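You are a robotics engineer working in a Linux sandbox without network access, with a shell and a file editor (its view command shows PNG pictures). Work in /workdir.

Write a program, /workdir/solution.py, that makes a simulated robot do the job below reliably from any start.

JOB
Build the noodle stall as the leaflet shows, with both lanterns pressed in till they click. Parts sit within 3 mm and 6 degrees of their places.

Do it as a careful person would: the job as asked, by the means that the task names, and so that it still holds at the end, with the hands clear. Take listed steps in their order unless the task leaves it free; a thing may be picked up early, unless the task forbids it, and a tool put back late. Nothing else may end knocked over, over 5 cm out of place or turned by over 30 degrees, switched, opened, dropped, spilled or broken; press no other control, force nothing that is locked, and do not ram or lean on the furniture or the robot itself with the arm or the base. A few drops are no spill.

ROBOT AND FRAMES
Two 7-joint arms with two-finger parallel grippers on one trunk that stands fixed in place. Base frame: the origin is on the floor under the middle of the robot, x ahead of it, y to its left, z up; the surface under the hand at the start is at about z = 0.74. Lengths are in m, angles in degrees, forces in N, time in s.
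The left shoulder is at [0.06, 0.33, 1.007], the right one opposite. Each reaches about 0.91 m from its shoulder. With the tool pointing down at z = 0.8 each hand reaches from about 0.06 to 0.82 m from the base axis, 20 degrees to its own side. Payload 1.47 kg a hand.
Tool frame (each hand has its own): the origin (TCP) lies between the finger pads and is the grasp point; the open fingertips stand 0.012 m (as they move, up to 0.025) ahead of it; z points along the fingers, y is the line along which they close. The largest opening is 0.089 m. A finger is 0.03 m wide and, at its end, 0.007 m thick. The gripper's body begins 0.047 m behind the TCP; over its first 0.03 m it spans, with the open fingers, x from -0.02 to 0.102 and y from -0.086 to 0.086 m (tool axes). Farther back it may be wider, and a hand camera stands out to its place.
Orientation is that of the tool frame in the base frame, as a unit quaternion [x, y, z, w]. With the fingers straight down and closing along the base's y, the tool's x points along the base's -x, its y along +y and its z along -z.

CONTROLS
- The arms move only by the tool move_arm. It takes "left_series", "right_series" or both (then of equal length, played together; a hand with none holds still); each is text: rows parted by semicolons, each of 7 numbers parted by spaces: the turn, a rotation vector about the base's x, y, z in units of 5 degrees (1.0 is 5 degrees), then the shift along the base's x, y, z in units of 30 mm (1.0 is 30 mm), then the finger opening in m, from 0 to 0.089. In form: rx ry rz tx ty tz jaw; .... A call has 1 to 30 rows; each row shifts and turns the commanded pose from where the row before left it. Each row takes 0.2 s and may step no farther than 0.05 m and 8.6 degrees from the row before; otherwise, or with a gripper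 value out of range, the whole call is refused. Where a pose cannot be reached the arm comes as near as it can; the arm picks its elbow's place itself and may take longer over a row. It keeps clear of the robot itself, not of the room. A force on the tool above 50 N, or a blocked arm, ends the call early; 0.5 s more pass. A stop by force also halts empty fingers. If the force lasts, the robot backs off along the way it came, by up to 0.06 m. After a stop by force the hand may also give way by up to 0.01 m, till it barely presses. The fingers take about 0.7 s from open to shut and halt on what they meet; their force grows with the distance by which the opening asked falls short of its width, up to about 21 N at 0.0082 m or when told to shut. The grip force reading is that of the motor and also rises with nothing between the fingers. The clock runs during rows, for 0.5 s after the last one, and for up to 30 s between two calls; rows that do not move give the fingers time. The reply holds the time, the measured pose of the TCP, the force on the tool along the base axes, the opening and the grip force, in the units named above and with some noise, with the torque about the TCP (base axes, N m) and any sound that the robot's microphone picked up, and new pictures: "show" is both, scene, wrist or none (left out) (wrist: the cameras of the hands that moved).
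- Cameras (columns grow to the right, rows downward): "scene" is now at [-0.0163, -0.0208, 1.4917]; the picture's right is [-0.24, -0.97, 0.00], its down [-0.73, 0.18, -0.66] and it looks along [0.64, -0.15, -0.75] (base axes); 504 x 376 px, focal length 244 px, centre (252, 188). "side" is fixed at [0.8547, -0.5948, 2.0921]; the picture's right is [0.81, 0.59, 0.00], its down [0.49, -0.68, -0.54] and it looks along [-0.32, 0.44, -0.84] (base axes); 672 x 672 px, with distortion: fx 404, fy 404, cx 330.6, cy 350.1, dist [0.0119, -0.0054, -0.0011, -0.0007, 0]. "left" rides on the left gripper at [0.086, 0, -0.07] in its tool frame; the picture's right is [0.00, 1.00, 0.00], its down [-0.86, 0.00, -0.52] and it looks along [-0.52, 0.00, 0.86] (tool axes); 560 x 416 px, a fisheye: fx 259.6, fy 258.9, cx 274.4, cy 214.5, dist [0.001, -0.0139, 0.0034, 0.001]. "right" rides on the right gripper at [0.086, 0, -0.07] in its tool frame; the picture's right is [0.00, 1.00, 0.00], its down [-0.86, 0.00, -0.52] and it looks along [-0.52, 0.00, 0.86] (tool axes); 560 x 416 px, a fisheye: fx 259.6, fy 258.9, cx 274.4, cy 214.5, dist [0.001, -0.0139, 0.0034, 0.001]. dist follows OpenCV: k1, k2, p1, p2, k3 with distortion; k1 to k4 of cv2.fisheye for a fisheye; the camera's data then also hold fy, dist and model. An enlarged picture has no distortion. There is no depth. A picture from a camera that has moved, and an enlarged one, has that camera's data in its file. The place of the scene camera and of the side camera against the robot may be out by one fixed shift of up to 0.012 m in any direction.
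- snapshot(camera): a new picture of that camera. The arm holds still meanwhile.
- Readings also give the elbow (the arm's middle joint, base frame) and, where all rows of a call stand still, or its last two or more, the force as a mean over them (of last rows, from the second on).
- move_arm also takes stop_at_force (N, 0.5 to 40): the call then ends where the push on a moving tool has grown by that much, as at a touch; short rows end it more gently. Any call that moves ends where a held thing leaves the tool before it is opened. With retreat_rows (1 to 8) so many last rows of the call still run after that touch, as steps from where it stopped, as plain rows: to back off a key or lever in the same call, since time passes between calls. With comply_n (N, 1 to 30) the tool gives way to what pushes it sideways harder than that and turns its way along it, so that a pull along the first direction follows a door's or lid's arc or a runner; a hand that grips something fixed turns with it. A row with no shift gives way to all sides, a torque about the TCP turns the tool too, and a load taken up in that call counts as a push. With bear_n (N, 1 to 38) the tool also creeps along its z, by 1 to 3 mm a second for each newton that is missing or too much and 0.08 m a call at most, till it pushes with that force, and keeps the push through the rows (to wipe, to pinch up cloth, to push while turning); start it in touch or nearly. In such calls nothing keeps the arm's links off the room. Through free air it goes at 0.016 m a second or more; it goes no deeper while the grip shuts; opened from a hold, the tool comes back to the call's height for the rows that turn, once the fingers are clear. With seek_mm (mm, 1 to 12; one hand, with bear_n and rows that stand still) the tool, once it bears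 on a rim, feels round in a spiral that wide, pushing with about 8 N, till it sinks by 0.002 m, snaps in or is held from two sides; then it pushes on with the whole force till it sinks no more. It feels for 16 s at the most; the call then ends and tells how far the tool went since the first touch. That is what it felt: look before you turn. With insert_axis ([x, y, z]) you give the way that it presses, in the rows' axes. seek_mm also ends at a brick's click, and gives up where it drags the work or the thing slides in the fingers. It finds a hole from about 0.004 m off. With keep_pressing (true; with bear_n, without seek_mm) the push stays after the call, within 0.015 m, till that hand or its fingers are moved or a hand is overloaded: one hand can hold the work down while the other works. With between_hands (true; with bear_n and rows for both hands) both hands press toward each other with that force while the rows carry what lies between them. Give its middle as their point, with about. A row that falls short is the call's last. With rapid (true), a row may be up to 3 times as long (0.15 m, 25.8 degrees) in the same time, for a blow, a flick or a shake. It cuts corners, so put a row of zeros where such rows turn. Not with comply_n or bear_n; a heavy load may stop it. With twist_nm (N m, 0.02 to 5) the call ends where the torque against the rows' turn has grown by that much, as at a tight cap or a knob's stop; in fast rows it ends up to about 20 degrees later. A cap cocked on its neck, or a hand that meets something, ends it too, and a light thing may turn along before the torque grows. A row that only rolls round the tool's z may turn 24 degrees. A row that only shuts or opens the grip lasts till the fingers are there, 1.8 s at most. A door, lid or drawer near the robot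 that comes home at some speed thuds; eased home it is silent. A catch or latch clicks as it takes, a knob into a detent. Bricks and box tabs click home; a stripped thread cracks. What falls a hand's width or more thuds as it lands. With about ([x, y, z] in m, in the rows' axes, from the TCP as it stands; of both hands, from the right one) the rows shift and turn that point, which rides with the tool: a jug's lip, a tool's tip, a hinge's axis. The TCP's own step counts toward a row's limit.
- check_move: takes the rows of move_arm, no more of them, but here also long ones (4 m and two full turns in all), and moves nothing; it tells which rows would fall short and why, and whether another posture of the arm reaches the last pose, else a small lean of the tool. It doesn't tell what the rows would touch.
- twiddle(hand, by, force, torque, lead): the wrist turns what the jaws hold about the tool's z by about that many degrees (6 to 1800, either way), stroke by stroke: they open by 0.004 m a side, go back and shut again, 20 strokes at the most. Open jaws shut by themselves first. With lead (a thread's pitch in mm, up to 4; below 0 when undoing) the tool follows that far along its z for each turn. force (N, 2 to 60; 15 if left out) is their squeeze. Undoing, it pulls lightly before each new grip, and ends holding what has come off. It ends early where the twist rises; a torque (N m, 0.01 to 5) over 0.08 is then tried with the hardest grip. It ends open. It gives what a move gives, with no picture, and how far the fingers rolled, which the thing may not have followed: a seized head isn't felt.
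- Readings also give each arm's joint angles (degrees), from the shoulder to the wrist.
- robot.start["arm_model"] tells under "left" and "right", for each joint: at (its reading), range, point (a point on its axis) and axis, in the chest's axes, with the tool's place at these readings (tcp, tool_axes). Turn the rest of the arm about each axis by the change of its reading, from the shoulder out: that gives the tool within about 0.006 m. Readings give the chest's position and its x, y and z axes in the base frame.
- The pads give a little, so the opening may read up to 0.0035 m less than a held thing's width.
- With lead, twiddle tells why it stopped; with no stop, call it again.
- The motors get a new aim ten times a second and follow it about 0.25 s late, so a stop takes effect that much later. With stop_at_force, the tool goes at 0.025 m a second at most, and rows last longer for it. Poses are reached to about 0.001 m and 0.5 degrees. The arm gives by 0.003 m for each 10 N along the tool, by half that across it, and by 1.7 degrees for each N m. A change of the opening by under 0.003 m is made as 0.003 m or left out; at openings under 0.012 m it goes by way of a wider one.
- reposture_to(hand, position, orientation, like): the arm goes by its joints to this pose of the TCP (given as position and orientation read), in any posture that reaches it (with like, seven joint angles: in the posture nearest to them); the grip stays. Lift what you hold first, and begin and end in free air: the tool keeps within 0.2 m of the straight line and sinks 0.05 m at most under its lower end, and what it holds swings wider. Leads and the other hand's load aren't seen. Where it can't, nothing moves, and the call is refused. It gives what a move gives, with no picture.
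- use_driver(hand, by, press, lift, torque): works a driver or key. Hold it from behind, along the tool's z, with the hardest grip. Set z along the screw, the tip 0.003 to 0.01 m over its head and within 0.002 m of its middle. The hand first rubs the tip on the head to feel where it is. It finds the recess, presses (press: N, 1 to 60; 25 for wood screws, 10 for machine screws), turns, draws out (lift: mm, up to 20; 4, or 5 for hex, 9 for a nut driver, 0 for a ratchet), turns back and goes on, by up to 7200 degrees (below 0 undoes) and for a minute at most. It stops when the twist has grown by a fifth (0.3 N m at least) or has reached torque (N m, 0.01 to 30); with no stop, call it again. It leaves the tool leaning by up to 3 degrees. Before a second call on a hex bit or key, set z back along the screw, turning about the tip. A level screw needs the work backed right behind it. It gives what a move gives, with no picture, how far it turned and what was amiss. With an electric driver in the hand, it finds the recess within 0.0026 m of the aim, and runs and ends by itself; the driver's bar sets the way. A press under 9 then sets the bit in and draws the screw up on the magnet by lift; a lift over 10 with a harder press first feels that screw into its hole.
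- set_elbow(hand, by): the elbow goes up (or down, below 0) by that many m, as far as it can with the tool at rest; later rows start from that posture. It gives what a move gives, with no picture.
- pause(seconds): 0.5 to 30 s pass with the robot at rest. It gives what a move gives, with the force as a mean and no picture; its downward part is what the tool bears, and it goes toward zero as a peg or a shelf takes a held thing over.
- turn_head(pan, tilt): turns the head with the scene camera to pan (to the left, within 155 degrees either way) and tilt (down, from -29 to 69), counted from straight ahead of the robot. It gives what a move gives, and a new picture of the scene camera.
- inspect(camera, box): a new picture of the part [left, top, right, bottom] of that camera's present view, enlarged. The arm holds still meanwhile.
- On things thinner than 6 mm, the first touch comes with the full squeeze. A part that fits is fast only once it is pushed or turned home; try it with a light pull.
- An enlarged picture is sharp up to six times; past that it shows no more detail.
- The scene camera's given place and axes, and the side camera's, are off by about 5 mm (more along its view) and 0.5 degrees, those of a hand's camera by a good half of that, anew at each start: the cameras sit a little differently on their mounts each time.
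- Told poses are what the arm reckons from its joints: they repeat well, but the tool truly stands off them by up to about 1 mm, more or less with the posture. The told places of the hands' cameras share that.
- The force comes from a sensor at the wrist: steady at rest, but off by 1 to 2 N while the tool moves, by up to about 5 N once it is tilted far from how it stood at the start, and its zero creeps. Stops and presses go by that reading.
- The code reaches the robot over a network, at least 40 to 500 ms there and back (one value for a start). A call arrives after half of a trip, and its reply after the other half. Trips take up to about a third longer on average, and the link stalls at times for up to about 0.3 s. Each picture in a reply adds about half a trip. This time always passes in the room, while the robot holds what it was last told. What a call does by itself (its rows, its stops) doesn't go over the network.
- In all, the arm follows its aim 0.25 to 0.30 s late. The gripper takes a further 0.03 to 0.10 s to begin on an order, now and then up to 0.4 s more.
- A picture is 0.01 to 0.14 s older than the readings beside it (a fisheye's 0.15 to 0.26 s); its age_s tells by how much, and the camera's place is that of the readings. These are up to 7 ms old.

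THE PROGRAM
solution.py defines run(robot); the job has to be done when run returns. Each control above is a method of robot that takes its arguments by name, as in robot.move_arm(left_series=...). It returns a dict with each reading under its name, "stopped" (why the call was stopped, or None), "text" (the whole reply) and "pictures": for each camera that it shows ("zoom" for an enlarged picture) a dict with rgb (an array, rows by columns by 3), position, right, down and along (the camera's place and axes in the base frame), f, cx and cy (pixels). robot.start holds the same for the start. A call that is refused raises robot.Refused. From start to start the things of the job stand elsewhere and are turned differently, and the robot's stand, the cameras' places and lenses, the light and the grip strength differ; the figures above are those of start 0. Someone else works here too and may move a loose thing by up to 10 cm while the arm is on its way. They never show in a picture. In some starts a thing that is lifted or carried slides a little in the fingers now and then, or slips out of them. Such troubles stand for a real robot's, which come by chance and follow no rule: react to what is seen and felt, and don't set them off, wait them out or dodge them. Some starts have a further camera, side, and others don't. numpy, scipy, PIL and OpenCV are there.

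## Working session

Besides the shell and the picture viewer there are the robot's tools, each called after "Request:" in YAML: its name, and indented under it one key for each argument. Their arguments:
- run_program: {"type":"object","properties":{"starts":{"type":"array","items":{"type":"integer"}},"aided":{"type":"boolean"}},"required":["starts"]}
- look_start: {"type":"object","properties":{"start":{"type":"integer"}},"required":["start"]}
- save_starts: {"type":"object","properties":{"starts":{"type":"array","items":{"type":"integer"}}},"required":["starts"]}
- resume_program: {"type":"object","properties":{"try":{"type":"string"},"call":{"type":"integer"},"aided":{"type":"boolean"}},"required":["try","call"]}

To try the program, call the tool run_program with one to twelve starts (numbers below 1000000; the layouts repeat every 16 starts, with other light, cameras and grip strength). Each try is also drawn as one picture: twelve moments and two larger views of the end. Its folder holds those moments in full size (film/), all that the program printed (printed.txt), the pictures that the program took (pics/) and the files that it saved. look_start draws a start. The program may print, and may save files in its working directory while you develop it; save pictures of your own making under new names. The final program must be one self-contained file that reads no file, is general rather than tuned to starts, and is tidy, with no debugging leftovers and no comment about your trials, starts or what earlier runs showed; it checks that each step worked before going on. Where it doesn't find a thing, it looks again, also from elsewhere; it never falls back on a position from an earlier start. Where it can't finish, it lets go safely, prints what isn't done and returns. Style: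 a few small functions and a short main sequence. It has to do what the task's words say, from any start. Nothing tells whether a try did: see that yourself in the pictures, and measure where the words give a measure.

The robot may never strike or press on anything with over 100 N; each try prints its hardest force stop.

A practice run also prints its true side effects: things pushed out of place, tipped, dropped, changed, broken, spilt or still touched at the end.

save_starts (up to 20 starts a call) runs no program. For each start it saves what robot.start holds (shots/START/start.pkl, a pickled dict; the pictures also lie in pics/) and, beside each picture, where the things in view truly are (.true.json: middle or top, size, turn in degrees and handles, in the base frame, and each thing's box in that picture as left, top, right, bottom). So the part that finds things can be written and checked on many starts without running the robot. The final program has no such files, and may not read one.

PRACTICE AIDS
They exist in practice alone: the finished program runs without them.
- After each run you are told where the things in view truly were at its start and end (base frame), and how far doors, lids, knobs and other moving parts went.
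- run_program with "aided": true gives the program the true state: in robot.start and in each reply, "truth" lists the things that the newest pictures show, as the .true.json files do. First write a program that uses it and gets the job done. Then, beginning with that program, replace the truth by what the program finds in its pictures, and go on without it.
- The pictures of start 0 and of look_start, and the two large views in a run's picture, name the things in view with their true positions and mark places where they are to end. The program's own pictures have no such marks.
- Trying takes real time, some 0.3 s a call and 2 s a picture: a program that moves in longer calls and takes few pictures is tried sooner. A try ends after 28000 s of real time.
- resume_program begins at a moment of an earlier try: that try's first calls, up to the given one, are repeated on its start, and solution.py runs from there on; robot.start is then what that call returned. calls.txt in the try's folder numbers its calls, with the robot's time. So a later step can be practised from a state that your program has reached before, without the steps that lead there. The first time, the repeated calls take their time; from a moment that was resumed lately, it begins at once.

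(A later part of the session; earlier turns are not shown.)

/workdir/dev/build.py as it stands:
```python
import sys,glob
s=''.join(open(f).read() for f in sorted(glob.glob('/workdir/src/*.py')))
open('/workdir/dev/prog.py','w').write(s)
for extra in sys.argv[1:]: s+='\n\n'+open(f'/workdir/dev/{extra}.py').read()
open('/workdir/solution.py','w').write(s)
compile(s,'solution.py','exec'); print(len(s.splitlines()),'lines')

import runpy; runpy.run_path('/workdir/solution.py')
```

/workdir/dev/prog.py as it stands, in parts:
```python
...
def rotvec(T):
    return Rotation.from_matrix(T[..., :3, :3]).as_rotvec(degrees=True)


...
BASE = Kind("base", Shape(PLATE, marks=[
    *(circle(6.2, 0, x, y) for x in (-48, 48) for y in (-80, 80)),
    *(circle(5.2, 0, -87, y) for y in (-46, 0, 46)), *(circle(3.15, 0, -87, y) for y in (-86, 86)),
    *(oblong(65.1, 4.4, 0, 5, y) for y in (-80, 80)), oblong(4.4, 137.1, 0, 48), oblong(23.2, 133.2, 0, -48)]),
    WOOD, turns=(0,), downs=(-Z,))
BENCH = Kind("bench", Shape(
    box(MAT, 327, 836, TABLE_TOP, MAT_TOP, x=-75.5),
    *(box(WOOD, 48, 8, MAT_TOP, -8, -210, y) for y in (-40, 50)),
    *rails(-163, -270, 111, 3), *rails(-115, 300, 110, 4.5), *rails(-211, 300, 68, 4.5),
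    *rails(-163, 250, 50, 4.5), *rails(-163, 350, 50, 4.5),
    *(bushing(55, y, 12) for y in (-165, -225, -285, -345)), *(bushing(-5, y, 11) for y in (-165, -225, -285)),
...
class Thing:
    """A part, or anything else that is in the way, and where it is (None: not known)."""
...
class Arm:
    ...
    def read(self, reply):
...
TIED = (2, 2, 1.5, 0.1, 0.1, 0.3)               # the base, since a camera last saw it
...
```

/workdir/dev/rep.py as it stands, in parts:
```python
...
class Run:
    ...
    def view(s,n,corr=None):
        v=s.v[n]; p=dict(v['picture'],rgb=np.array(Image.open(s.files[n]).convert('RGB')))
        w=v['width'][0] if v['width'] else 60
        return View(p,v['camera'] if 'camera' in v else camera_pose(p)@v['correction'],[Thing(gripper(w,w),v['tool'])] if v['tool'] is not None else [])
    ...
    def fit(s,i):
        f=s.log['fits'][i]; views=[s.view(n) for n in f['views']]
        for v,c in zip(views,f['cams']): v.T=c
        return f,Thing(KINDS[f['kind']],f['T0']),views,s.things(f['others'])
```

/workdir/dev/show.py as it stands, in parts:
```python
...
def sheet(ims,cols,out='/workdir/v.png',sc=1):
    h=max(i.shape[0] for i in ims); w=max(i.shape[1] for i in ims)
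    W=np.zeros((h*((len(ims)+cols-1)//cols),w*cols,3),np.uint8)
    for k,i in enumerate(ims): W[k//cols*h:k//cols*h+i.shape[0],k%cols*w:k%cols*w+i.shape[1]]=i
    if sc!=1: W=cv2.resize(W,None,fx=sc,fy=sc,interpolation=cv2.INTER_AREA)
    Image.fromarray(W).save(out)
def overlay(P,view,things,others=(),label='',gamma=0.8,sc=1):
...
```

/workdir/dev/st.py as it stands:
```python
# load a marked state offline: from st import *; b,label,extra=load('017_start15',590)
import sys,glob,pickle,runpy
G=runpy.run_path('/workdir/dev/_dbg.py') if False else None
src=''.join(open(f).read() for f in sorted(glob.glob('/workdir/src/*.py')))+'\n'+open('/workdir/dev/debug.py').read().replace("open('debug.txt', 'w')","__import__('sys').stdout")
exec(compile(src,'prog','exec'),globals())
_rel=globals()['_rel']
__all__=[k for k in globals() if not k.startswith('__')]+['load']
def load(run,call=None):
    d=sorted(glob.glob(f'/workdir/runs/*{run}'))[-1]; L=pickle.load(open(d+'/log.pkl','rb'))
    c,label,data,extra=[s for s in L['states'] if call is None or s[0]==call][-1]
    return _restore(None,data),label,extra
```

```bash
cd /workdir/runs; python3 - <<'EOF'
import glob,re
for d in sorted(glob.glob('04[1-9]_start*')+glob.glob('050_start*')):
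    try: L=open(d+'/debug.txt').read().split('\n')
    except: continue
    step=None
    for l in L:
        if 'STEP' in l: step=l.split('STEP')[1].split('[')[0]
        if ' seek (' in l: print(d,step,l.split('went')[1][:110])
EOF
```

```text
041_start53  stool   [ -3.94   0.59 -12.99] f [0.6 0.5 0.7] [-90.7 -45.5 -13.5] tilt 0.4 yaw -119.7
041_start53  menu wall   [  0.69   1.59 -10.9 ] f [ 0.3 -0.2  0.5] [ 46.8   0.8 -10.3] tilt 1.3 yaw 0.9
041_start55  window wall   [-3.   1.5 -1.1] f [ 0.3 -0.3  0. ] [  2.3 -79.3   0.4] tilt 2.2 yaw -91.0
042_start58  menu wall   [ -1.88  -2.63 -11.68] f [-0.3  0.5  0.7] [ 48.5  -3.1 -12.6] tilt 1.9 yaw -0.3
042_start67  window wall   [-1.6  -1.01 -4.1 ] f [-0.5  0.2 -0.3] [ 1.7 79.  -2.4] tilt 4.0 yaw -91.4
045_start69  stool   [ -0.85   1.67 -11.9 ] f [-0.2  0.1  0.4] [-88.3 -46.1 -12.6] tilt 0.4 yaw -120.2
045_start71  stool   [ -0.34   0.4  -11.4 ] f [-1.2 -1.7  0.7] [-87.8 -46.2 -11.8] tilt 0.2 yaw 22.9
045_start73  post   [ 2.1 -1.9 -1.1] f [-0.2  0.1  1.1] [-46.   77.8  -1. ] tilt 0.3 yaw 44.9
045_start74  stool   [ -0.35  -0.55 -12.5 ] f [-0.4 -0.1  1. ] [-88.8 -46.7 -13.1] tilt 0.7 yaw -1.1
045_start75  stool   [ -3.7    0.7  -12.87] f [-0.2 -0.1  1. ] [-90.5 -46.5 -13.9] tilt 0.8 yaw -60.1
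045_start75  post   [ 1.81  0.6  -1.09] f [0.3 0.3 0. ] [-48.1 -78.4  -2.4] tilt 0.8 yaw 52.3
045_start75  post   [ 2.3   0.3  -1.09] f [-0.1  0.9  0.4] [-46.5 -79.7  -2.9] tilt 0.4 yaw 52.4
045_start75  post   [ 1.7   0.6  -0.89] f [-0.4  1.7 -0.4] [-47.4 -80.1  -3.1] tilt 0.5 yaw 52.7
045_start75  post   [ 1.3  0.3 -0.8] f [ 0.3  0.5 -0.1] [-47.2 -78.7  -2.8] tilt 0.5 yaw 52.2
045_start75  post   [ 1.5  0.5 -0.9] f [0.6 0.8 0.2] [-48.4 -79.7  -1.1] tilt 0.6 yaw 52.4
045_start75  post   [ 1.5  0.1 -1.1] f [ 0.1  0.5 -0.2] [-46.4 -78.8  -0.3] tilt 0.5 yaw 52.7
045_start75  post   [ 2.    1.49 -1.5 ] f [ 0.1  0.2 -0.4] [-46.8 -78.9  -2.3] tilt 0.2 yaw 52.9
045_start75  post   [ 1.91  1.49 -1.5 ] f [-0.1  0.9  0.2] [-47.  -78.   -2.5] tilt 0.7 yaw 52.4
045_start75  post   [ 2.2  -0.01 -0.6 ] f [-0.4  0.2  0.4] [-47.7 -79.6  -1.9] tilt 0.9 yaw 82.5
045_start75  post   [ 1.5   0.99 -1.  ] f [-0.2  0.5  0.1] [-47.2 -79.5  -2.6] tilt 0.2 yaw 82.5
045_start75  post   [ 2.7  -0.11 -0.7 ] f [-0.2  0.4 -0.5] [-47.1 -79.5  -2.4] tilt 0.6 yaw 82.3
045_start75  post   [ 1.2 -0.3 -0.4] f [0.2 0.7 0.1] [-49.6 -80.3  -2.2] tilt 0.8 yaw 82.3
045_start75  post   [ 1.4   0.59 -0.6 ] f [0.1 1.2 0.3] [-49.3 -80.1  -2.3] tilt 0.9 yaw 82.5
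045_start75  post   [ 1.91  1.49 -0.5 ] f [ 0.   0.5 -0.1] [-44.8 -76.5  -2.1] tilt 0.4 yaw 82.3
045_start75  post   [ 1.61  1.09 -1.  ] f [-0.6  2.   0.3] [-47.5 -78.8  -2.8] tilt 0.6 yaw 82.5
045_start75  post   [ 1.61  1.39 -0.7 ] f [0.3 0.8 0.2] [-48.7 -76.6  -2.6] tilt 0.8 yaw 82.8
045_start75  post   [ 1.31  1.59 -0.9 ] f [-0.1  0.5  0.6] [-47.6 -80.   -2.2] tilt 0.8 yaw 112.1
045_start75  post   [ 2.5   0.58 -1.  ] f [-0.9  0.2  0.7] [-47.3 -79.4  -2.8] tilt 0.7 yaw 112.5
045_start75  post   [ 1.5   0.59 -0.9 ] f [0.2 0.3 0.3] [-48.5 -79.9  -2.4] tilt 0.6 yaw 111.8
045_start75  post   [1.41 1.09 0.5 ] f [0.2 0.5 0. ] [-46.5 -78.6  -1.1] tilt 0.2 yaw 112.5
045_start75  post   [ 1.01  1.19 -0.6 ] f [0.2 0.9 0.3] [-48.3 -80.6  -2.3] tilt 0.6 yaw 111.8
045_start75  post   [ 1.71  1.09 -0.6 ] f [-0.5 -0.1  0.6] [-48.6 -77.7  -2.2] tilt 0.9 yaw 112.6
045_start75  post   [ 1.91  0.88 -0.6 ] f [-1.1  0.2  0.6] [-47.5 -79.4  -2.1] tilt 1.0 yaw 112.2
045_start75  post   [ 1.61  0.79 -0.6 ] f [0.3 0.1 0.5] [-47.5 -79.5  -2.5] tilt 0.5 yaw 112.2
045_start75  post   [ 2.29 -0.52 -1.01] f [0.6 0.2 0.9] [-45.7 -80.5  -0.7] tilt 0.5 yaw -113.1
045_start75  post   [ 1.22  1.69 -0.8 ] f [0.9 1.3 1.1] [-48.  -79.7  -1. ] tilt 0.8 yaw -113.1
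045_start75  post   [ 1.79 -0.62 -0.8 ] f [0.7 0.5 0.7] [-47.4 -79.5  -0.9] tilt 0.7 yaw -113.4
045_start75  post   [ 2.11  0.68 -0.8 ] f [0.7 0.7 1. ] [-47.2 -80.8  -0.8] tilt 0.4 yaw -113.7
045_start75  post   [ 2.21  0.57 -0.81] f [0.7 0.4 0.7] [-47.4 -77.4  -1.1] tilt 0.7 yaw -113.2
045_start75  post   [ 1.79 -0.52 -0.8 ] f [0.7 1.3 0.9] [-47.2 -82.   -0.6] tilt 0.3 yaw -113.4
045_start75  post   [-0.24 -3.7  -0.69] f [0.8 1.7 1.1] [-48.2 -83.7  -0.4] tilt 0.4 yaw -113.6
045_start75  post   [ 1.6   0.28 -0.7 ] f [0.7 1.  1.1] [-47.6 -80.4  -0.9] tilt 0.1 yaw -113.1
045_start78  window wall   [ -5.93  -2.61 -14.09] f [0.7 0.7 0. ] [  0.1 -83.2 -11.4] tilt 1.0 yaw -90.7
045_start79  menu wall   [ -0.99   1.8  -10.8 ] f [ 1.4 -0.5 -0.6] [ 47.6   0.5 -11.3] tilt 0.1 yaw 0.6
047_start80  window wall   [  0.21   0.32 -11.9 ] f [ 0.1 -0.2  0.9] [ 5.  80.8 -9.8] tilt 2.3 yaw -88.7
047_start84  stool   [ -0.21  -0.18 -13.7 ] f [ 0.3 -0.1  0.4] [-87.9 -47.5 -14.3] tilt 0.3 yaw -104.5
047_start85  window wall   [ 0.8  0.4 -0.4] f [-0.2  0.1  0.7] [  4.7 -79.4  -0.4] tilt 2.8 yaw -89.2
047_start89  post   [ -1.12  -1.17 -12.4 ] f [0.1 0.1 0.4] [-47.5  78.8 -13.3] tilt 0.8 yaw 44.9
047_start90  window wall   [ -0.78   2.5  -11.9 ] f [ 0.1 -0.2  0.4] [  4.7 -78.7 -10.7] tilt 2.2 yaw -90.2
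047_start91  menu wall   [ -0.27  -0.66 -11.8 ] f [ 0.9 -0.1  0.3] [ 46.8  -0.1 -10.6] tilt 0.4 yaw -0.5
050_start94  window wall   [  0.22  -2.39 -11.  ] f [-0.4  0.7  0.4] [  4.6  77.2 -11.2] tilt 1.9 yaw -90.3
050_start96  menu wall   [-0.6  -0.41 -3.4 ] f [0.2 0.7 0.8] [47.8  0.9 -2.3] tilt 0.2 yaw 0.8
050_start96  menu wall   [-1.19  0.9  -4.2 ] f [0.8 0.1 0.1] [46.1  2.6 -3.2] tilt 0.4 yaw 1.2
050_start96  menu wall   [  3.92   0.42 -12.1 ] f [ 0.3 -0.5  0.3] [ 49.2   1.  -12.1] tilt 1.2 yaw -0.1
050_start99  window wall   [ -3.51  -8.48 -10.81] f [1.3 0.1 1.1] [  2.   71.  -11.1] tilt 1.5 yaw -92.9
050_start99  window wall   [-1.   -3.6  -0.61] f [-0.8 -0.3  0.9] [ 3.1 76.1 -0.2] tilt 3.0 yaw -89.8
050_start99  window wall   [0.4 1.6 0. ] f [-0.3  0.2  1.2] [ 5.  80.9 -1.4] tilt 3.3 yaw -88.5
050_start99  window wall   [ 0.7  -3.7  -0.01] f [-0.2  0.7  1.6] [ 5.4 74.6 -2.5] tilt 2.2 yaw -89.7
```

```bash
cd /workdir/dev; python3 build.py debug >/dev/null; python3 - <<'EOF'
from rep import *
r=Run('050_start99')
for i,f in enumerate(r.log['fits']):
    if f['kind']=='base' and 130<i<400:
        f,t,views,others=r.fit(i); T0=t.T; out=[]
        for sp in [(8,8,1.5,.1,.1,2.5),(12,12,1.5,.1,.1,3)]:
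            t.T=T0; a=fit(t,views,others,sp); b=fit(t,views,others,TIED); d=inv(T0)@t.T
            out.append(f"{a:.2f} {b:.2f} {d[:3,3].round(1)} {rotvec(d)[2]:.1f}")
        d=inv(T0)@f['T']
        print(i,f['views'],f"{f['r']:.2f} {d[:3,3].round(1)} {rotvec(d)[2]:.1f} |",' | '.join(out))
EOF
```

```text
131 [108, 109] 0.95 [ 0.5  0.1 -0.2] -0.2 | 0.95 0.96 [ 0.5  0.1 -0.2] -0.2 | 0.96 0.96 [ 0.5  0.1 -0.2] -0.2
132 [110] 0.93 [-0.  -0.2  0. ] 0.1 | 0.93 0.93 [-0.  -0.2  0. ] 0.1 | 0.93 0.93 [-0.  -0.2  0. ] 0.1
133 [111] 0.94 [0.  0.  0.1] -0.0 | 0.94 0.95 [0.1 0.  0.1] -0.0 | 0.94 0.95 [0.1 0.  0.1] -0.0
136 [112, 113] 0.89 [-0.1  0.   0.2] 0.2 | 0.89 0.89 [-0.1  0.   0.2] 0.2 | 0.89 0.89 [-0.1  0.   0.2] 0.2
137 [114] 0.97 [-0.1  0.2  0. ] 0.0 | 0.98 0.98 [-0.1  0.3  0.1] 0.0 | 0.98 0.98 [-0.1  0.3  0.1] 0.0
138 [115] 0.96 [-0.   0.   0.1] -0.0 | 0.96 0.96 [-0.   0.   0.1] -0.0 | 0.96 0.96 [-0.   0.   0.1] -0.0
141 [116, 117] 0.34 [-3.7 -2.6 -0.2] -1.2 | 0.72 0.72 [-3.9 -8.4 -0.2] -1.3 | 0.72 0.72 [-3.9 -8.4 -0.2] -1.3
142 [118] 0.91 [-4.1 -6.   1.2] -1.2 | 0.92 0.92 [-3.8 -7.5  0.5] -1.3 | 0.92 0.92 [-3.8 -7.5  0.5] -1.3
143 [119] 0.84 [-3.6 -8.2 -0. ] -1.0 | 0.84 0.84 [-3.7 -8.3  0.3] -1.3 | 0.84 0.84 [-3.7 -8.3  0.3] -1.3
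158 [120, 121] 0.43 [-5.1 -6.8 -0.7] -0.8 | 0.71 0.74 [-5.4 -7.2  1.7] -1.4 | 0.74 0.75 [-5.4 -7.2  1.7] -1.4
159 [122] 0.41 [1.8 1.7 0.1] -0.5 | 0.44 0.43 [4.4 2.6 1.9] -4.6 | 0.36 0.38 [ 7.3 -2.  -1.5] -4.8
160 [123] 0.91 [-1.4  0.7  0. ] -0.5 | 0.92 0.92 [-1.5  0.6  0.2] -0.6 | 0.92 0.92 [-1.5  0.6  0.2] -0.6
175 [124, 125] 0.29 [-4.6 -3.8 -0.4] -0.2 | 0.73 0.75 [-5.2 -7.7 -0.1] -1.6 | 0.74 0.74 [-5.2 -7.7 -0.1] -1.6
176 [126] 0.96 [-1.2  0.1 -0.3] -0.4 | 0.95 0.96 [-1.1 -0.  -0.3] -0.5 | 0.95 0.96 [-1.1 -0.  -0.3] -0.5
177 [127] 0.92 [-0.1  0.   0.1] -0.1 | 0.93 0.93 [-0.1 -0.   0.1] -0.1 | 0.93 0.93 [-0.1 -0.   0.1] -0.1
192 [128, 129] 0.31 [-3.6 -3.8  0.7] -0.2 | 0.75 0.75 [-4.6 -7.5  0. ] -1.7 | 0.75 0.75 [-4.6 -7.5  0. ] -1.7
193 [130] 0.96 [ 0.2 -0.  -0.1] -0.1 | 0.96 0.96 [ 0.3 -0.1 -0.1] -0.1 | 0.96 0.96 [ 0.3 -0.1 -0.1] -0.1
194 [131] 0.93 [ 0.3  0.2 -0.1] -0.0 | 0.93 0.93 [ 0.4  0.2 -0.2] -0.0 | 0.93 0.93 [ 0.4  0.2 -0.2] -0.0
209 [132, 133] 0.36 [-3.8 -1.9 -0.4] 0.1 | 0.79 0.84 [-4.8 -7.3 -0.3] -1.7 | 0.80 0.84 [-4.8 -7.3 -0.3] -1.7
210 [134] 0.96 [ 0. -0. -0.] -0.0 | 0.97 0.97 [ 0. -0. -0.] -0.0 | 0.97 0.97 [ 0. -0. -0.] -0.0
211 [135] 0.93 [ 0.1 -0.  -0.1] -0.0 | 0.93 0.93 [ 0.2 -0.  -0.2] -0.0 | 0.93 0.93 [ 0.2 -0.  -0.2] -0.0
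226 [136, 137] 0.43 [-4.4 -0.5 -0.3] -0.5 | 0.91 0.91 [-4.8 -7.5 -0.3] -1.7 | 0.91 0.91 [-4.8 -7.5 -0.3] -1.7
227 [138] 0.95 [ 0.1 -0.2 -0.1] -0.0 | 0.96 0.96 [ 0.1 -0.2 -0.1] -0.0 | 0.96 0.96 [ 0.1 -0.2 -0.1] -0.0
228 [139] 0.93 [0.1 0.  0. ] 0.0 | 0.93 0.93 [ 0.1  0.  -0. ] 0.0 | 0.93 0.93 [ 0.1  0.  -0. ] 0.0
243 [140, 141] 0.84 [-4.8 -7.2 -0.2] -1.7 | 0.83 0.82 [-4.8 -7.2 -0.2] -1.7 | 0.82 0.82 [-4.8 -7.2 -0.2] -1.7
244 [142] 0.95 [0.1 0.3 0. ] -0.0 | 0.96 0.96 [0.1 0.3 0. ] -0.0 | 0.96 0.96 [0.1 0.3 0. ] -0.0
245 [143] 0.92 [ 0.2  0.1 -0.1] -0.0 | 0.92 0.93 [ 0.3  0.1 -0.2] -0.0 | 0.92 0.93 [ 0.3  0.1 -0.2] -0.0
260 [144, 145] 0.88 [ 0.  -0.  -0.1] -0.0 | 0.87 0.87 [ 0.  -0.  -0.1] -0.0 | 0.87 0.87 [ 0.  -0.  -0.1] -0.0
261 [146] 0.94 [-0.2 -0.1 -0.2] -0.1 | 0.94 0.95 [-0.2 -0.  -0.1] -0.0 | 0.94 0.95 [-0.2 -0.  -0.1] -0.0
262 [147] 0.95 [0.1 0.  0. ] -0.0 | 0.95 0.95 [0.1 0.  0. ] -0.0 | 0.95 0.95 [0.1 0.  0. ] -0.0
265 [148, 149] 0.87 [0.2 0.2 0.3] 0.0 | 0.87 0.87 [0.2 0.2 0.3] 0.0 | 0.87 0.87 [0.2 0.2 0.3] 0.0
266 [150] 0.97 [ 0.2 -0.2 -0.1] 0.1 | 0.97 0.97 [ 0.3 -0.2 -0.1] 0.1 | 0.96 0.97 [ 0.3 -0.2 -0.1] 0.1
267 [151] 0.94 [ 0.   0.  -0.1] 0.0 | 0.94 0.94 [ 0.1  0.  -0.2] 0.0 | 0.94 0.94 [ 0.1  0.  -0.2] 0.0
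283 [160, 161] 0.97 [-0.   0.3 -0.4] -0.0 | 0.97 0.97 [-0.   0.3 -0.4] -0.0 | 0.97 0.97 [-0.   0.3 -0.4] -0.0
284 [162] 0.97 [-0.1  0.1  0.1] 0.0 | 0.97 0.97 [-0.1  0.2  0.1] 0.0 | 0.97 0.97 [-0.1  0.2  0.2] 0.0
285 [163] 0.95 [-0.2  0.1  0.1] -0.0 | 0.95 0.94 [-0.3  0.1  0.2] -0.0 | 0.95 0.94 [-0.3  0.1  0.2] -0.0
288 [164, 165] 0.97 [-0.4 -0.3 -0.1] 0.0 | 0.97 0.97 [-0.4 -0.3 -0.1] 0.0 | 0.97 0.97 [-0.4 -0.3 -0.1] 0.0
289 [166] 0.97 [ 0.2 -0.2 -0.2] -0.0 | 0.97 0.96 [ 0.2 -0.3 -0.2] -0.0 | 0.96 0.96 [ 0.2 -0.3 -0.2] -0.0
290 [167] 0.92 [ 0.2 -0.1 -0.3] 0.0 | 0.92 0.92 [ 0.2 -0.1 -0.3] 0.0 | 0.92 0.92 [ 0.2 -0.1 -0.3] 0.0
293 [168, 169] 0.94 [-0.2 -0.2 -0.1] -0.0 | 0.95 0.95 [-0.2 -0.2 -0.1] -0.0 | 0.95 0.95 [-0.2 -0.2 -0.1] -0.0
294 [170] 0.96 [-0.   0.2  0.2] -0.0 | 0.97 0.97 [-0.1  0.2  0.2] -0.0 | 0.97 0.97 [-0.1  0.2  0.2] -0.0
295 [171] 0.94 [ 0.1  0.  -0.1] -0.0 | 0.94 0.94 [ 0.1 -0.  -0.1] -0.0 | 0.94 0.94 [ 0.1 -0.  -0.1] -0.0
298 [172, 173] 0.98 [ 0.3  0.2 -0.1] -0.0 | 0.98 0.97 [ 0.3  0.2 -0.1] -0.0 | 0.98 0.97 [ 0.3  0.2 -0.1] -0.0
299 [174] 0.96 [-0.  0.  0.] 0.0 | 0.96 0.96 [-0.  0.  0.] 0.0 | 0.96 0.96 [-0.  0.  0.] 0.0
300 [175] 0.92 [0. 0. 0.] -0.0 | 0.92 0.92 [-0.  0.  0.] -0.0 | 0.92 0.92 [-0.  0.  0.] -0.0
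308 [186, 187] 0.95 [ 0.3 -0.6  1.2] -0.0 | 0.97 0.97 [ 0.3 -0.6  1.1] 0.0 | 0.97 0.97 [ 0.3 -0.6  1.1] 0.0
309 [188] 0.97 [-0.   0.2 -0. ] 0.0 | 0.97 0.97 [-0.1  0.4  0.1] 0.0 | 0.97 0.97 [-0.1  0.4  0.1] 0.0
310 [189] 0.91 [-0.3  0.1  0.4] 0.0 | 0.91 0.92 [-0.4  0.1  0.6] 0.0 | 0.91 0.92 [-0.4  0.1  0.6] 0.0
313 [190, 191] 0.97 [-0.4  0.   0. ] -0.0 | 0.97 0.97 [-0.4  0.   0. ] -0.0 | 0.97 0.97 [-0.4  0.   0. ] -0.0
314 [192] 0.96 [-0.1  0.1 -0. ] 0.0 | 0.96 0.96 [-0.1  0.2  0. ] 0.0 | 0.96 0.96 [-0.1  0.2  0. ] 0.0
315 [193] 0.90 [ 0.  -0.1 -0.1] -0.0 | 0.90 0.90 [ 0.  -0.1 -0.1] -0.0 | 0.90 0.90 [ 0.  -0.1 -0.1] -0.0
318 [194, 195] 0.94 [-0.  -0.1 -0.2] 0.0 | 0.97 0.96 [-0.  -0.1 -0.2] 0.0 | 0.97 0.96 [-0.  -0.1 -0.2] 0.0
319 [196] 0.96 [-0.3  0.1  0. ] 0.0 | 0.96 0.96 [-0.5  0.3  0.1] -0.1 | 0.96 0.96 [-0.5  0.3  0.1] -0.1
320 [197] 0.90 [0. 0. 0.] 0.0 | 0.90 0.90 [0. 0. 0.] 0.0 | 0.90 0.90 [0. 0. 0.] 0.0
323 [198, 199] 0.96 [0.4 0.4 0.1] 0.0 | 0.96 0.96 [0.4 0.4 0.1] 0.0 | 0.96 0.96 [0.4 0.4 0.1] 0.0
324 [200] 0.96 [ 0.3 -0.8 -0.3] -0.1 | 0.97 0.97 [-0.1  0.1  0.1] -0.1 | 0.97 0.97 [-0.1  0.1  0.1] -0.1
325 [201] 0.91 [-0.  0. -0.] -0.0 | 0.91 0.91 [-0.  0. -0.] -0.0 | 0.91 0.91 [-0.  0. -0.] -0.0
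331 [203, 204] 0.96 [ 0.2  0.5 -0.5] 0.0 | 0.96 0.96 [ 0.2  0.5 -0.5] 0.0 | 0.96 0.96 [ 0.2  0.5 -0.5] 0.0
332 [205] 0.96 [-0.1  0.1  0.1] 0.0 | 0.96 0.96 [-0.1  0.1  0.1] 0.0 | 0.96 0.96 [-0.1  0.1  0.1] 0.0
333 [206] 0.94 [-0.   0.  -0.2] -0.0 | 0.94 0.94 [-0.   0.  -0.2] -0.0 | 0.94 0.94 [-0.   0.  -0.2] -0.0
336 [207, 208] 0.95 [-0.1 -0.1  0.1] -0.1 | 0.95 0.95 [-0.1 -0.   0.1] -0.1 | 0.95 0.95 [-0.1 -0.   0.1] -0.1
337 [209] 0.94 [-0.5  0.7  0.2] -0.1 | 0.96 0.94 [-0.4  0.6  0.1] -0.1 | 0.96 0.94 [-0.4  0.6  0.1] -0.1
338 [210] 0.95 [0.1 0.  0.1] 0.0 | 0.95 0.95 [0.1 0.  0.1] 0.0 | 0.95 0.95 [0.1 0.  0.1] 0.0
341 [211, 212] 0.94 [-0.3 -0.1 -0.2] 0.0 | 0.94 0.94 [-0.3 -0.1 -0.2] 0.0 | 0.94 0.94 [-0.3 -0.1 -0.2] 0.0
342 [213] 0.98 [ 0.5 -0.4 -0.1] 0.1 | 0.96 0.97 [0.1 0.3 0.2] 0.0 | 0.96 0.96 [0.1 0.3 0.2] 0.0
343 [214] 0.95 [0.  0.  0.1] -0.0 | 0.95 0.95 [0.  0.  0.1] -0.0 | 0.95 0.95 [0.  0.  0.1] -0.0
346 [215, 216] 0.92 [0.3 0.2 0.2] 0.0 | 0.92 0.92 [0.4 0.2 0.2] 0.0 | 0.92 0.92 [0.4 0.2 0.2] 0.0
347 [217] 0.96 [-0.  -0.2 -0.1] -0.0 | 0.96 0.96 [ 0.  -0.4 -0.1] -0.0 | 0.96 0.96 [ 0.  -0.4 -0.1] -0.0
348 [218] 0.94 [ 0.  -0.  -0.1] 0.0 | 0.94 0.94 [ 0.  -0.  -0.1] 0.0 | 0.94 0.94 [ 0.  -0.  -0.1] 0.0
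```

```bash
cd /workdir; ls runs/050_start99 | head -20; grep -v "stops so far\|REFUSED" runs/050_start99/debug.txt | cut -c1-150 | awk '/STEP post/{f=1} f' | head -90
```

```text
calls.txt
debug.txt
film
film.png
log.pkl
pics
printed.txt
solution.py
[782|466] STEP post [ 48.  80. -12.] tilt 0.0 yaw -0.0
[797|468]       off by [ 9.28  0.9  -1.78] [-0.3, 13.8, 6.0, 110.5, -2.1, 55.2, -51.8]
[797|469]   fit#269 post [152] 0.42 moved [ 3.4 -0.7  0.1] [ 0.4 -0.3 -0.1]
[797|469]   fit#270 post [152] 0.48 moved [ 1.5 -0.7  0.1] [ 0.2 -0.1 -0. ]
[797|469]   fit#271 post [152] 0.83 moved [10.3  8.5  0.8] [ 0.2 -0.1  4. ]
[806|471]       off by [ 2.97  0.12 -0.7 ] [-7.8, 13.1, -0.4, 111.2, 0.0, 55.6, -51.7]
[806|472]   fit#273 post [153] 0.38 moved [ 0.4 -2.6  0.1] [-0.4  0.4  0. ]
[806|472]   fit#274 post [153] 0.40 moved [-0.2 -0.2 -0.2] [-0.2  0.2  0. ]
[806|472]   fit#275 post [153] 0.43 moved [-1.1 -3.7 -1.3] [-0.1  0.1 -2.5]
[806|472]   fit#276 post [153] 0.43 moved [-0.4 -0.5 -0.4] [-0.1  0.1 -0.1]
[817|475]   find#12 post 154 False
[829|478]   find#13 post 155 False
[845|480]       off by [ 2.06 -0.84  1.09] [-9.1, 15.5, -11.2, 100.5, 15.3, 69.4, 50.8]
[845|481]   find#14 post 156 False
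[850|484]   find#15 post 157 [  68.4 -335.7  -16.9] tilt 3.5 yaw 0.9
[864|486]       off by [-6.69 -1.56  0.  ] [3.9, 12.6, 8.4, 112.0, -2.6, 54.9, -44.9]
[864|487]   fit#277 post [158] 0.39 moved [ 2.6 -1.5  0.4] [ 0.3 -0.1 -0. ]
[864|487]   fit#278 post [158] 0.39 moved [0.2 0.3 0.4] [ 0.3 -0.1 -0.1]
[864|487]   fit#279 post [158] 0.83 moved [8.2 8.7 0.5] [ 0.3 -0.1 -3.2]
[874|489]       off by [1.77 0.31 0.32] [-0.2, 14.4, 6.7, 109.1, -1.8, 56.2, -55.6]
[874|490]   fit#281 post [159] 0.82 moved [-0.1  0.3 -0.7] [ 0.1 -0.1 -0.1]
[881|494]     shut right 12.0 [  68.5 -209.7   94.8] tilt 1.3 yaw 63.8 roll -56 f [-0.1 -0.2  0.7]
[890|497]       off by [-9.02  0.01  0.42] [21.3, 29.9, 19.4, 74.3, -9.4, 77.1, -48.0]
[890|497]       joints right [ 21.  30.  19.  74.  -9.  77. -48.]
[890|501]   fit#286 post [160, 161, 162, 163] 0.82 moved [ 0.5 -0.5  0.3] [-1.  -0.3 -0.1]
[890|501]   sight foot [ -8.35  -1.76 122.93] rot [-0.7  -0.07  0.09] | seat 
[898|503]     lower 95.8 F6: went 96.1 hit False f [ 0.1 -0.4  0.5] [48.3 80.  14.8] tilt 0.2 yaw 30.2
[898|507]   fit#292 post [164, 165, 166, 167] 0.79 moved [-0.5  0.4  0.1] [-0.2 -0.3 -0.2]
[898|507]   sight foot [-0.03  0.2  27.1 ] rot [-0.44  0.1  -0.12] | seat 
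[902|509]     lower 10.3 F6: went 10.7 hit False f [-0.1 -0.1  0.5] [48.6 79.6  4.8] tilt 0.5 yaw 30.4
[911|514]     lower 20.9 F6: went 16.3 hit True f [0.2 0.2 0.7] [ 48.   80.4 -11.4] tilt 0.4 yaw 29.8
[911|518]   fit#296 post [168, 169, 170, 171] 0.76 moved [ 0.1 -0.7 -0.8] [0.4 0.2 0. ]
[911|518]   sight foot [-0.07  0.72 -0.06] rot [ 0.71 -0.18  0.08] | seat 
[919|526]   fit#301 post [172, 173, 174, 175] 0.88 moved [0.2 1.  0.9] [-0.7  0.1 -0. ]
[919|526]   DONE post foot [-0.01  0.47  0.79] rot [ 0.04 -0.09  0.06]
[919|526] STEP post [ 48. -80. -12.] tilt 0.0 yaw -0.0
[932|530]   fit#302 post [176] 0.12 moved [-1.   0.9 -0.1] [ 0.2  0.4 -0. ]
[932|530]   fit#303 post [176] 0.16 moved [-1.5  0.2  0. ] [-0.2 -0.2 -0. ]
[932|530]   fit#304 post [176] 0.37 moved [ 3.1 -4.8 -0.3] [-0.9  0.5 -0.4]
[932|530]   fit#305 post [176] 0.37 moved [-0.  -0.   0.2] [-0.  0. -0.]
[943|533]   find#16 post 177 False
[955|536]   find#17 post 178 False
[971|538]       off by [ 2.6  -0.32 -0.14] [-3.6, 21.2, -8.7, 92.1, 12.7, 75.7, 45.9]
[971|539]   find#18 post 179 False
[978|541]       off by [-5.45 -0.51  0.18] [13.6, 5.3, 0.7, 115.6, -10.5, 50.5, 52.1]
[978|542]   find#19 post 180 False
[985|544]       off by [ 9.49  1.05 -0.24] [-13.6, 35.6, -13.6, 70.4, 14.5, 85.2, 48.7]
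[985|545]   find#20 post 181 False
[994|549]   find#21 post 182 False
[1002|551]       off by [ 9.31  0.07 -1.31] [-15.5, -18.1, -24.0, 136.8, 2.4, 67.7, 52.4]
[1002|552]   find#22 post 183 False
[1014|557]   find#23 post 184 [ 157.1 -166.9   -4.9] tilt 87.7 yaw 123.2
[1025|559]       off by [ 8.4   2.97 -0.21] [6.5, 16.7, 4.9, 106.2, -0.9, 57.4, 106.3]
[1025|560]   fit#306 post [185] 0.87 moved [ 0.6 -0.4  0.9] [-0.2  0.2 -0.3]
[1033|564]     shut right 12.0 [  63.6 -163.8   97. ] tilt 0.4 yaw -93.6 roll 107 f [-0.6 -0.1  0.8]
[1039|567]       off by [-1.88 -0.6  -0.48] [12.2, 11.8, 7.8, 99.1, -1.5, 68.9, 112.0]
[1039|567]       joints right [ 12.  12.   8.  99.  -2.  69. 112.]
[1039|571]   fit#311 post [186, 187, 188, 189] 0.81 moved [ 1.1  0.2 -0.9] [-0.4  0.3  0.3]
[1039|571]   sight foot [ -1.46  -0.7  119.44] rot [-0.43  0.2   0.07] | seat 
[1046|573]     lower 92.5 F6: went 93.0 hit False f [-0.1  0.   0.3] [ 47.5 -80.1  14.5] tilt 0.2 yaw 0.1
[1046|577]   fit#316 post [190, 191, 192, 193] 0.80 moved [-0.5  0.2  0.3] [ 0.  -0.1  0.5]
[1046|577]   sight foot [-0.41  0.07 26.81] rot [0.08 0.06 0.03] | seat 
[1050|579]     lower 10.3 F6: went 10.9 hit False f [-0.1  0.   0.5] [ 47.8 -79.7   4. ] tilt 0.0 yaw 0.2
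[1057|581]     lower 20.2 F6: went 16.4 hit True f [-0.5 -0.2  1.1] [ 47.9 -79.6 -12.2] tilt 0.0 yaw 0.2
[1057|585]   sight foot [-0.38 -0.   -0.05] rot [-0.11  0.27  0.07] | seat 
[1064|593]   DONE post foot [-0.23  1.43 -0.25] rot [0.38 0.1  0.02]
[1064|593] STEP post [-48.  80. -12.] tilt 0.0 yaw -0.0
[1071|595]       off by [ 7.55  1.56 -1.15] [-5.0, 15.4, -5.0, 108.2, 6.0, 56.6, 92.3]
[1071|596]   fit#327 post [202] 0.59 moved [ 0.7  2.4 -1. ] [-0.1 -0.2  0.2]
[1071|596]   fit#328 post [202] 0.70 moved [ 0.8  3.1 -2. ] [-0.8  0.5 -0.6]
[1071|596]   fit#329 post [202] 0.73 moved [ 1.6  6.3 -1.3] [-1.4  0.5 -1.5]
[1071|596]   fit#330 post [202] 0.81 moved [0.  0.2 0.8] [-0.4  0.1 -0.3]
[1079|600]     shut right 12.0 [  68.7 -335.8   95.4] tilt 1.7 yaw -105.7 roll 96 f [-0.2 -0.3  0.8]
[1089|604]       joints right [ 24.  15.  17. 101.  -4.  65. 105.]
[1089|608]   fit#334 post [203, 204, 205, 206] 0.83 moved [ 1.3 -0.2 -0.6] [-1.6 -0.9  0.7]
[1089|608]   sight foot [ 2.22 -3.03 89.84] rot [-1.43 -0.89 -0.08] | seat 
[1095|610]     lower 63.5 F6: went 64.3 hit False f [0.4 0.  0.5] [-47.9  79.9  14.7] tilt 0.4 yaw 45.2
[1095|614]   sight foot [-0.22  0.38 26.79] rot [-0.07  0.25 -0.08] | seat 
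[1099|616]     lower 10.1 F6: went 9.6 hit False f [-0.1  0.5  0.4] [-47.2  80.3   5.1] tilt 0.4 yaw 45.4
[1106|619]     lower 20.0 F6: went 16.4 hit False f [-1.  -0.2  5.4] [-48.2  80.2 -12.4] tilt 0.3 yaw 44.9
[1106|623]   sight foot [-0.38  1.02 -0.11] rot [0.33 0.43 0.05] | seat 
[1114|631]   fit#349 post [215, 216, 217, 218] 0.87 moved [-0.5 -0.4  0. ] [-0.2 -0.5  0.2]
[1114|631]   DONE post foot [ 0.07  0.14 -0.07] rot [ 0.1  -0.05 -0.03]
[1114|631] STEP post [-48. -80. -12.] tilt 0.0 yaw -0.0
[1114|631]   plan post [ 157.1 -166.9   -4.9] tilt 87.7 yaw 123.2 cost 9.7 final True 1s
[1123|633]     follow failed right want [  82.9 -255.8   70.9] tilt 42.3 yaw 50.2 at [  96.5 -245.8   82.6] tilt 41.3 yaw 52.0 [-16.4, 17.1, 11.6, 124
[1123|633]   TROUBLE the right arm did not get through
[1127|635]   plan post [ 157.1 -166.9   -4.9] tilt 87.7 yaw 123.2 cost 13.7 final True 32s
[1152|638]     follow failed right want [  83.5 -255.4   57.2] tilt 32.3 yaw -129.8 at [  86.8 -260.4   67.5] tilt 32.7 yaw -129.9 [-1.2, 17.5, -4.3, 
[1152|638]   TROUBLE the right arm did not get through
```

```bash
cd /workdir/dev; cat show.py; python3 - <<'EOF'
from rep import *
r=Run('050_start99')
f,t,views,others=r.fit(265)
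base=Thing(BASE,f['T0']); bench=Thing(BENCH,f['T0'])
ims=[overlay(P,r.view(n),[base,bench],[],str(n),gamma=0.7) for n in (114,150,154,177,178,181)]
sheet(ims,3)
EOF
```

```text
import numpy as np,cv2
from PIL import Image
LUT=np.array([(230,170,60),(120,60,30),(40,90,255),(255,0,0),(0,200,180),(0,0,0),(255,255,255),(70,110,80),(200,190,160),(0,0,0),(140,130,170),(255,0,255)],np.uint8)
def sheet(ims,cols,out='/workdir/v.png',sc=1):
    h=max(i.shape[0] for i in ims); w=max(i.shape[1] for i in ims)
    W=np.zeros((h*((len(ims)+cols-1)//cols),w*cols,3),np.uint8)
    for k,i in enumerate(ims): W[k//cols*h:k//cols*h+i.shape[0],k%cols*w:k%cols*w+i.shape[1]]=i
    if sc!=1: W=cv2.resize(W,None,fx=sc,fy=sc,interpolation=cv2.INTER_AREA)
    Image.fromarray(W).save(out)
def overlay(P,view,things,others=(),label='',gamma=0.8,sc=1):
    im=(255*(view.rgb/255)**gamma).astype(np.uint8)
    if sc!=1: im=cv2.resize(im,None,fx=sc,fy=sc,interpolation=cv2.INTER_CUBIC)
    for t in things:
        if t.T is None: continue
        pts,_=P.visible_edges(t,view,[o for o in others if o is not t])
        for u in (view.project(pts)+.5)*sc-.5: im[int(round(u[1])),int(round(u[0]))]=(0,255,255); im[int(round(u[1]))+1,int(round(u[0]))]=(0,255,255)
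    cv2.putText(im,label,(4,14),0,.5,(255,0,255))
    return im
```

View /workdir/v.png

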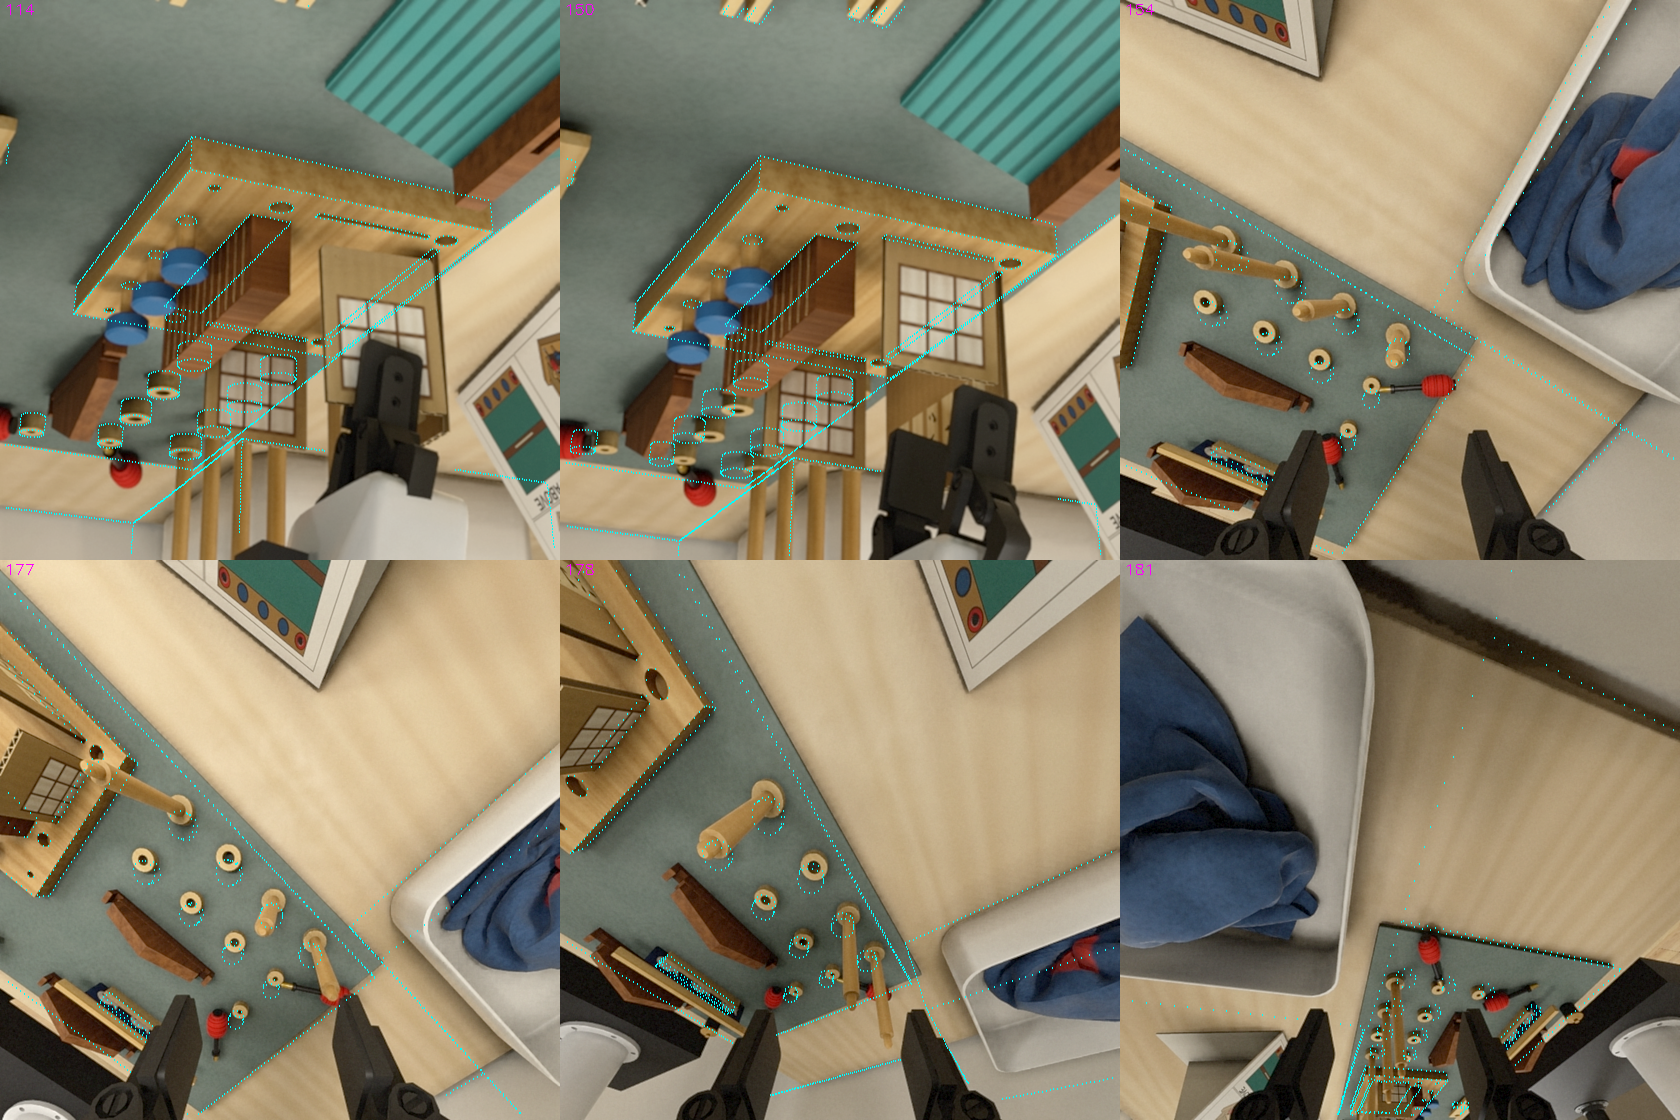

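```bash
cd /workdir/dev; python3 - <<'EOF'
from rep import *
import st
for d in sorted(glob.glob('/workdir/runs/0[345]*_start*')):
    try: L=pickle.load(open(d+'/log.pkl','rb'))
    except Exception: continue
    S=[(s[0],pickle.loads(s[2])) for s in L.get('states',[])]
    if len(S)<2: continue
    B=S[0][1]['base']; h0=S[0][1]['head'][1]; out=[]; last=np.eye(4)
    for c,s in S:
        m=inv(B)@h0@inv(s['head'][1])@B   # the base's movement
        dd=inv(last)@m
        if norm(dd[:2,3])>2 or abs(rotvec(dd)[2])>0.6: out.append(f"@{c} {m[:2,3].round(1)} {rotvec(m)[2]:.1f}"); last=m
    if out: print(d.split('/')[-1],' '.join(out),'| end',m[:2,3].round(1),round(rotvec(m)[2],1))
EOF
```

```text
031_start45 @290 [ 2.4 -0.2] -0.1 | end [2.  0.2] -0.2
042_start63 @713 [-0.7  0.2] 0.7 | end [-1.2  0.2] 0.7
045_start68 @215 [ 2.1 -0.1] 0.0 | end [2.5 0.1] -0.1
045_start70 @581 [ 2.2 -0.6] -0.2 | end [1.1 0. ] -0.1
045_start74 @380 [ 1.9 -1.7] 0.5 | end [ 1.8 -1.7] 0.6
045_start75 @417 [ 2.5 -0.6] -0.0 @1084 [ 4.8 -0.2] 0.7 | end [ 4.8 -0.2] 0.7
045_start78 @301 [-3.  -4.4] -0.2 @690 [-5.2 -6.7] -0.7 | end [-6.2 -6.8] -1.1
047_start81 @764 [2.1 0.2] 0.2 | end [1.7 0.1] 0.2
047_start89 @579 [2.  0.1] 0.1 | end [2.2 0.1] 0.1
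050_start100 @189 [ 2.1 -0.4] -0.0 | end [1.1 0.1] 0.1
050_start94 @347 [ 0.8 -2. ] -0.1 | end [ 0.1 -2.2] -0.2
050_start96 @334 [1.8 0.8] 1.2 | end [0.8 1.1] 1.2
050_start99 @466 [-2.6 -7.4] -1.7 | end [-2.6 -7.3] -1.7
```

```bash
cd /workdir/runs; for r in 045_start78 050_start96 045_start75; do echo $r; grep -E "fit#[0-9]+ (post|sign|curtain|counter plank) \[[0-9]+\] |find#" $r/debug.txt | cut -c1-110 | awk -F'[][|]' '$3>280' | head -16; done
```

```text
045_start78
[553|307]   find#10 window wall 112 [-161.5  251.6  -17.7] tilt 1.2 yaw 0.5
[620|347]   fit#159 post [130] 0.52 moved [3.6 2.4 1.1] [ 2.1 -2.2 -0.1]
[620|347]   fit#160 post [130] 0.68 moved [1.7 1.4 1.1] [-0.6  0.8 -0. ]
[620|347]   fit#161 post [130] 0.70 moved [6.  4.6 2.8] [ 0.4 -0.3  0.3]
[620|347]   fit#162 post [130] 0.69 moved [-0.  -0.  -0.9] [ 0.6 -0.6 -0. ]
[630|350]   fit#163 post [131] 0.66 moved [4.7 3.6 2.3] [ 2.  -1.   0.5]
[630|350]   fit#164 post [131] 0.67 moved [0.5 0.9 0.8] [-0.4  0.2  0.1]
[630|350]   fit#165 post [131] 0.74 moved [5.4 5.1 1.9] [ 0.4 -0.1  1.5]
[630|350]   fit#166 post [131] 0.79 moved [-0. -0. -1.] [ 0.5 -0.3 -0.1]
[637|353]   fit#167 post [132] 0.65 moved [4.5 3.6 2.6] [ 2.  -1.   0.4]
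[637|353]   fit#168 post [132] 0.65 moved [0.3 0.6 0.9] [-0.2  0.1  0.1]
[637|353]   fit#169 post [132] 0.69 moved [5.1 4.8 1.8] [ 0.7 -0.3  1.5]
[637|353]   fit#170 post [132] 0.75 moved [ 0.   0.1 -1.2] [ 0.3 -0.1 -0.1]
[647|356]   fit#171 post [133] 0.50 moved [1.9 1.2 0.2] [ 0.8 -0.9  0. ]
[647|356]   fit#172 post [133] 0.59 moved [2.3 2.  1.6] [ 1.  -1.1  0. ]
[647|356]   fit#173 post [133] 0.75 moved [6.2 5.1 0.7] [-0.1  0.1  0.5]
050_start96
[679|385]   find#13 window wall 121 False
[690|388]   find#14 window wall 122 [-156.   352.1  -17.7] tilt 0.6 yaw -0.9
[762|436]   fit#215 post [140] 0.81 moved [-4.6 -1.2  1.5] [-0.3  0.3 -0.3]
[762|436]   fit#216 post [140] 0.85 moved [-0.4 -0.4  1. ] [ 0.4 -0.4 -0.1]
[815|473]   fit#236 post [157] 0.78 moved [-5.6  0.   2.1] [-0.7  0.6 -0.3]
[815|473]   fit#237 post [157] 0.78 moved [-0.6 -0.5  0.7] [ 0.3 -0.3 -0.1]
[823|476]   fit#238 post [158] 0.81 moved [-0.5 -0.4 -0.4] [ 0.3 -0.2 -0.1]
[879|518]   fit#271 post [175] 0.44 moved [-0.5 -0.1  0.1] [0.1 0.1 0. ]
[879|518]   fit#272 post [175] 0.45 moved [-0.   0.   0.2] [-0. -0.  0.]
[879|518]   fit#273 post [175] 0.75 moved [-7.  -2.3  0.3] [ 0.1  0.6 -2.7]
[879|518]   fit#274 post [175] 0.83 moved [-1.   0.4  0.4] [-0.2 -0.7 -0.3]
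[938|560]   fit#308 post [193] 0.95 moved [-1.5  2.3 -0.7] [-0.2  0.1 -1.1]
[998|600]   fit#329 counter plank [210] 1.00 moved [-0.8  3.6 -0.2] [ 0.1 -0.1 -1.2]
[1171|708]   find#15 lantern 242 [-114.4 -329.7  -14.5] tilt 82.0 yaw -50.3
[1263|752]   find#16 lantern 253 [  98.1 -454.8  -22.9] tilt 82.5 yaw -147.2
[1319|774]   find#17 lantern 255 [ -97.9 -363.9  -13.6] tilt 82.8 yaw 153.7
045_start75
[578|311]   find#14 window wall 118 [-161.4  343.2  -15. ] tilt 6.6 yaw 0.2
[652|354]   fit#179 post [136] 0.84 moved [0.6 0.2 0.6] [ 0.5 -0.2 -0.1]
[676|366]   find#15 post 137 [  52.9 -222.2  -16.7] tilt 2.0 yaw 0.2
[688|369]   fit#181 post [138] 0.90 moved [0.7 0.3 0.8] [ 0.3 -0.2 -0.1]
[711|380]   find#16 post 139 [  43.9 -429.4  -11.8] tilt 89.5 yaw 1.3
[723|383]   fit#183 post [140] 0.88 moved [0.5 0.  0.9] [ 0.4 -0.1 -0.1]
[782|420]   fit#212 post [157] 0.85 moved [0.1 0.4 1.7] [ 0.5 -0.1 -0.3]
[832|455]   fit#241 post [174] 0.81 moved [-0.3  0.3 -0.6] [-0.5 -1.  -0.1]
[909|493]   fit#266 post [191] 0.65 moved [1.9 0.3 0.4] [-0.5  0.  -0.9]
[909|493]   fit#267 post [191] 0.65 moved [1.7 1.1 0.5] [-0.7  0.  -0.9]
[909|493]   fit#268 post [191] 0.64 moved [3.6 1.4 0.7] [-1.3 -0.  -1.9]
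[1258|649]   find#17 post 228 [  45.6 -425.4   -8.7] tilt 89.5 yaw -6.1
[1264|652]   fit#335 post [229] 0.73 moved [0.6 1.3 0.2] [-0.2  0.  -0.3]
[1264|652]   fit#336 post [229] 0.64 moved [ 1.5 -0.1  0.1] [ 0.  -0.  -0.9]
[1264|652]   fit#337 post [229] 0.64 moved [2.1 1.2 0.3] [-0.2 -0.1 -1.2]
[1592|794]   find#18 post 266 [  43.6 -422.2  -10.4] tilt 89.3 yaw 2.2
```

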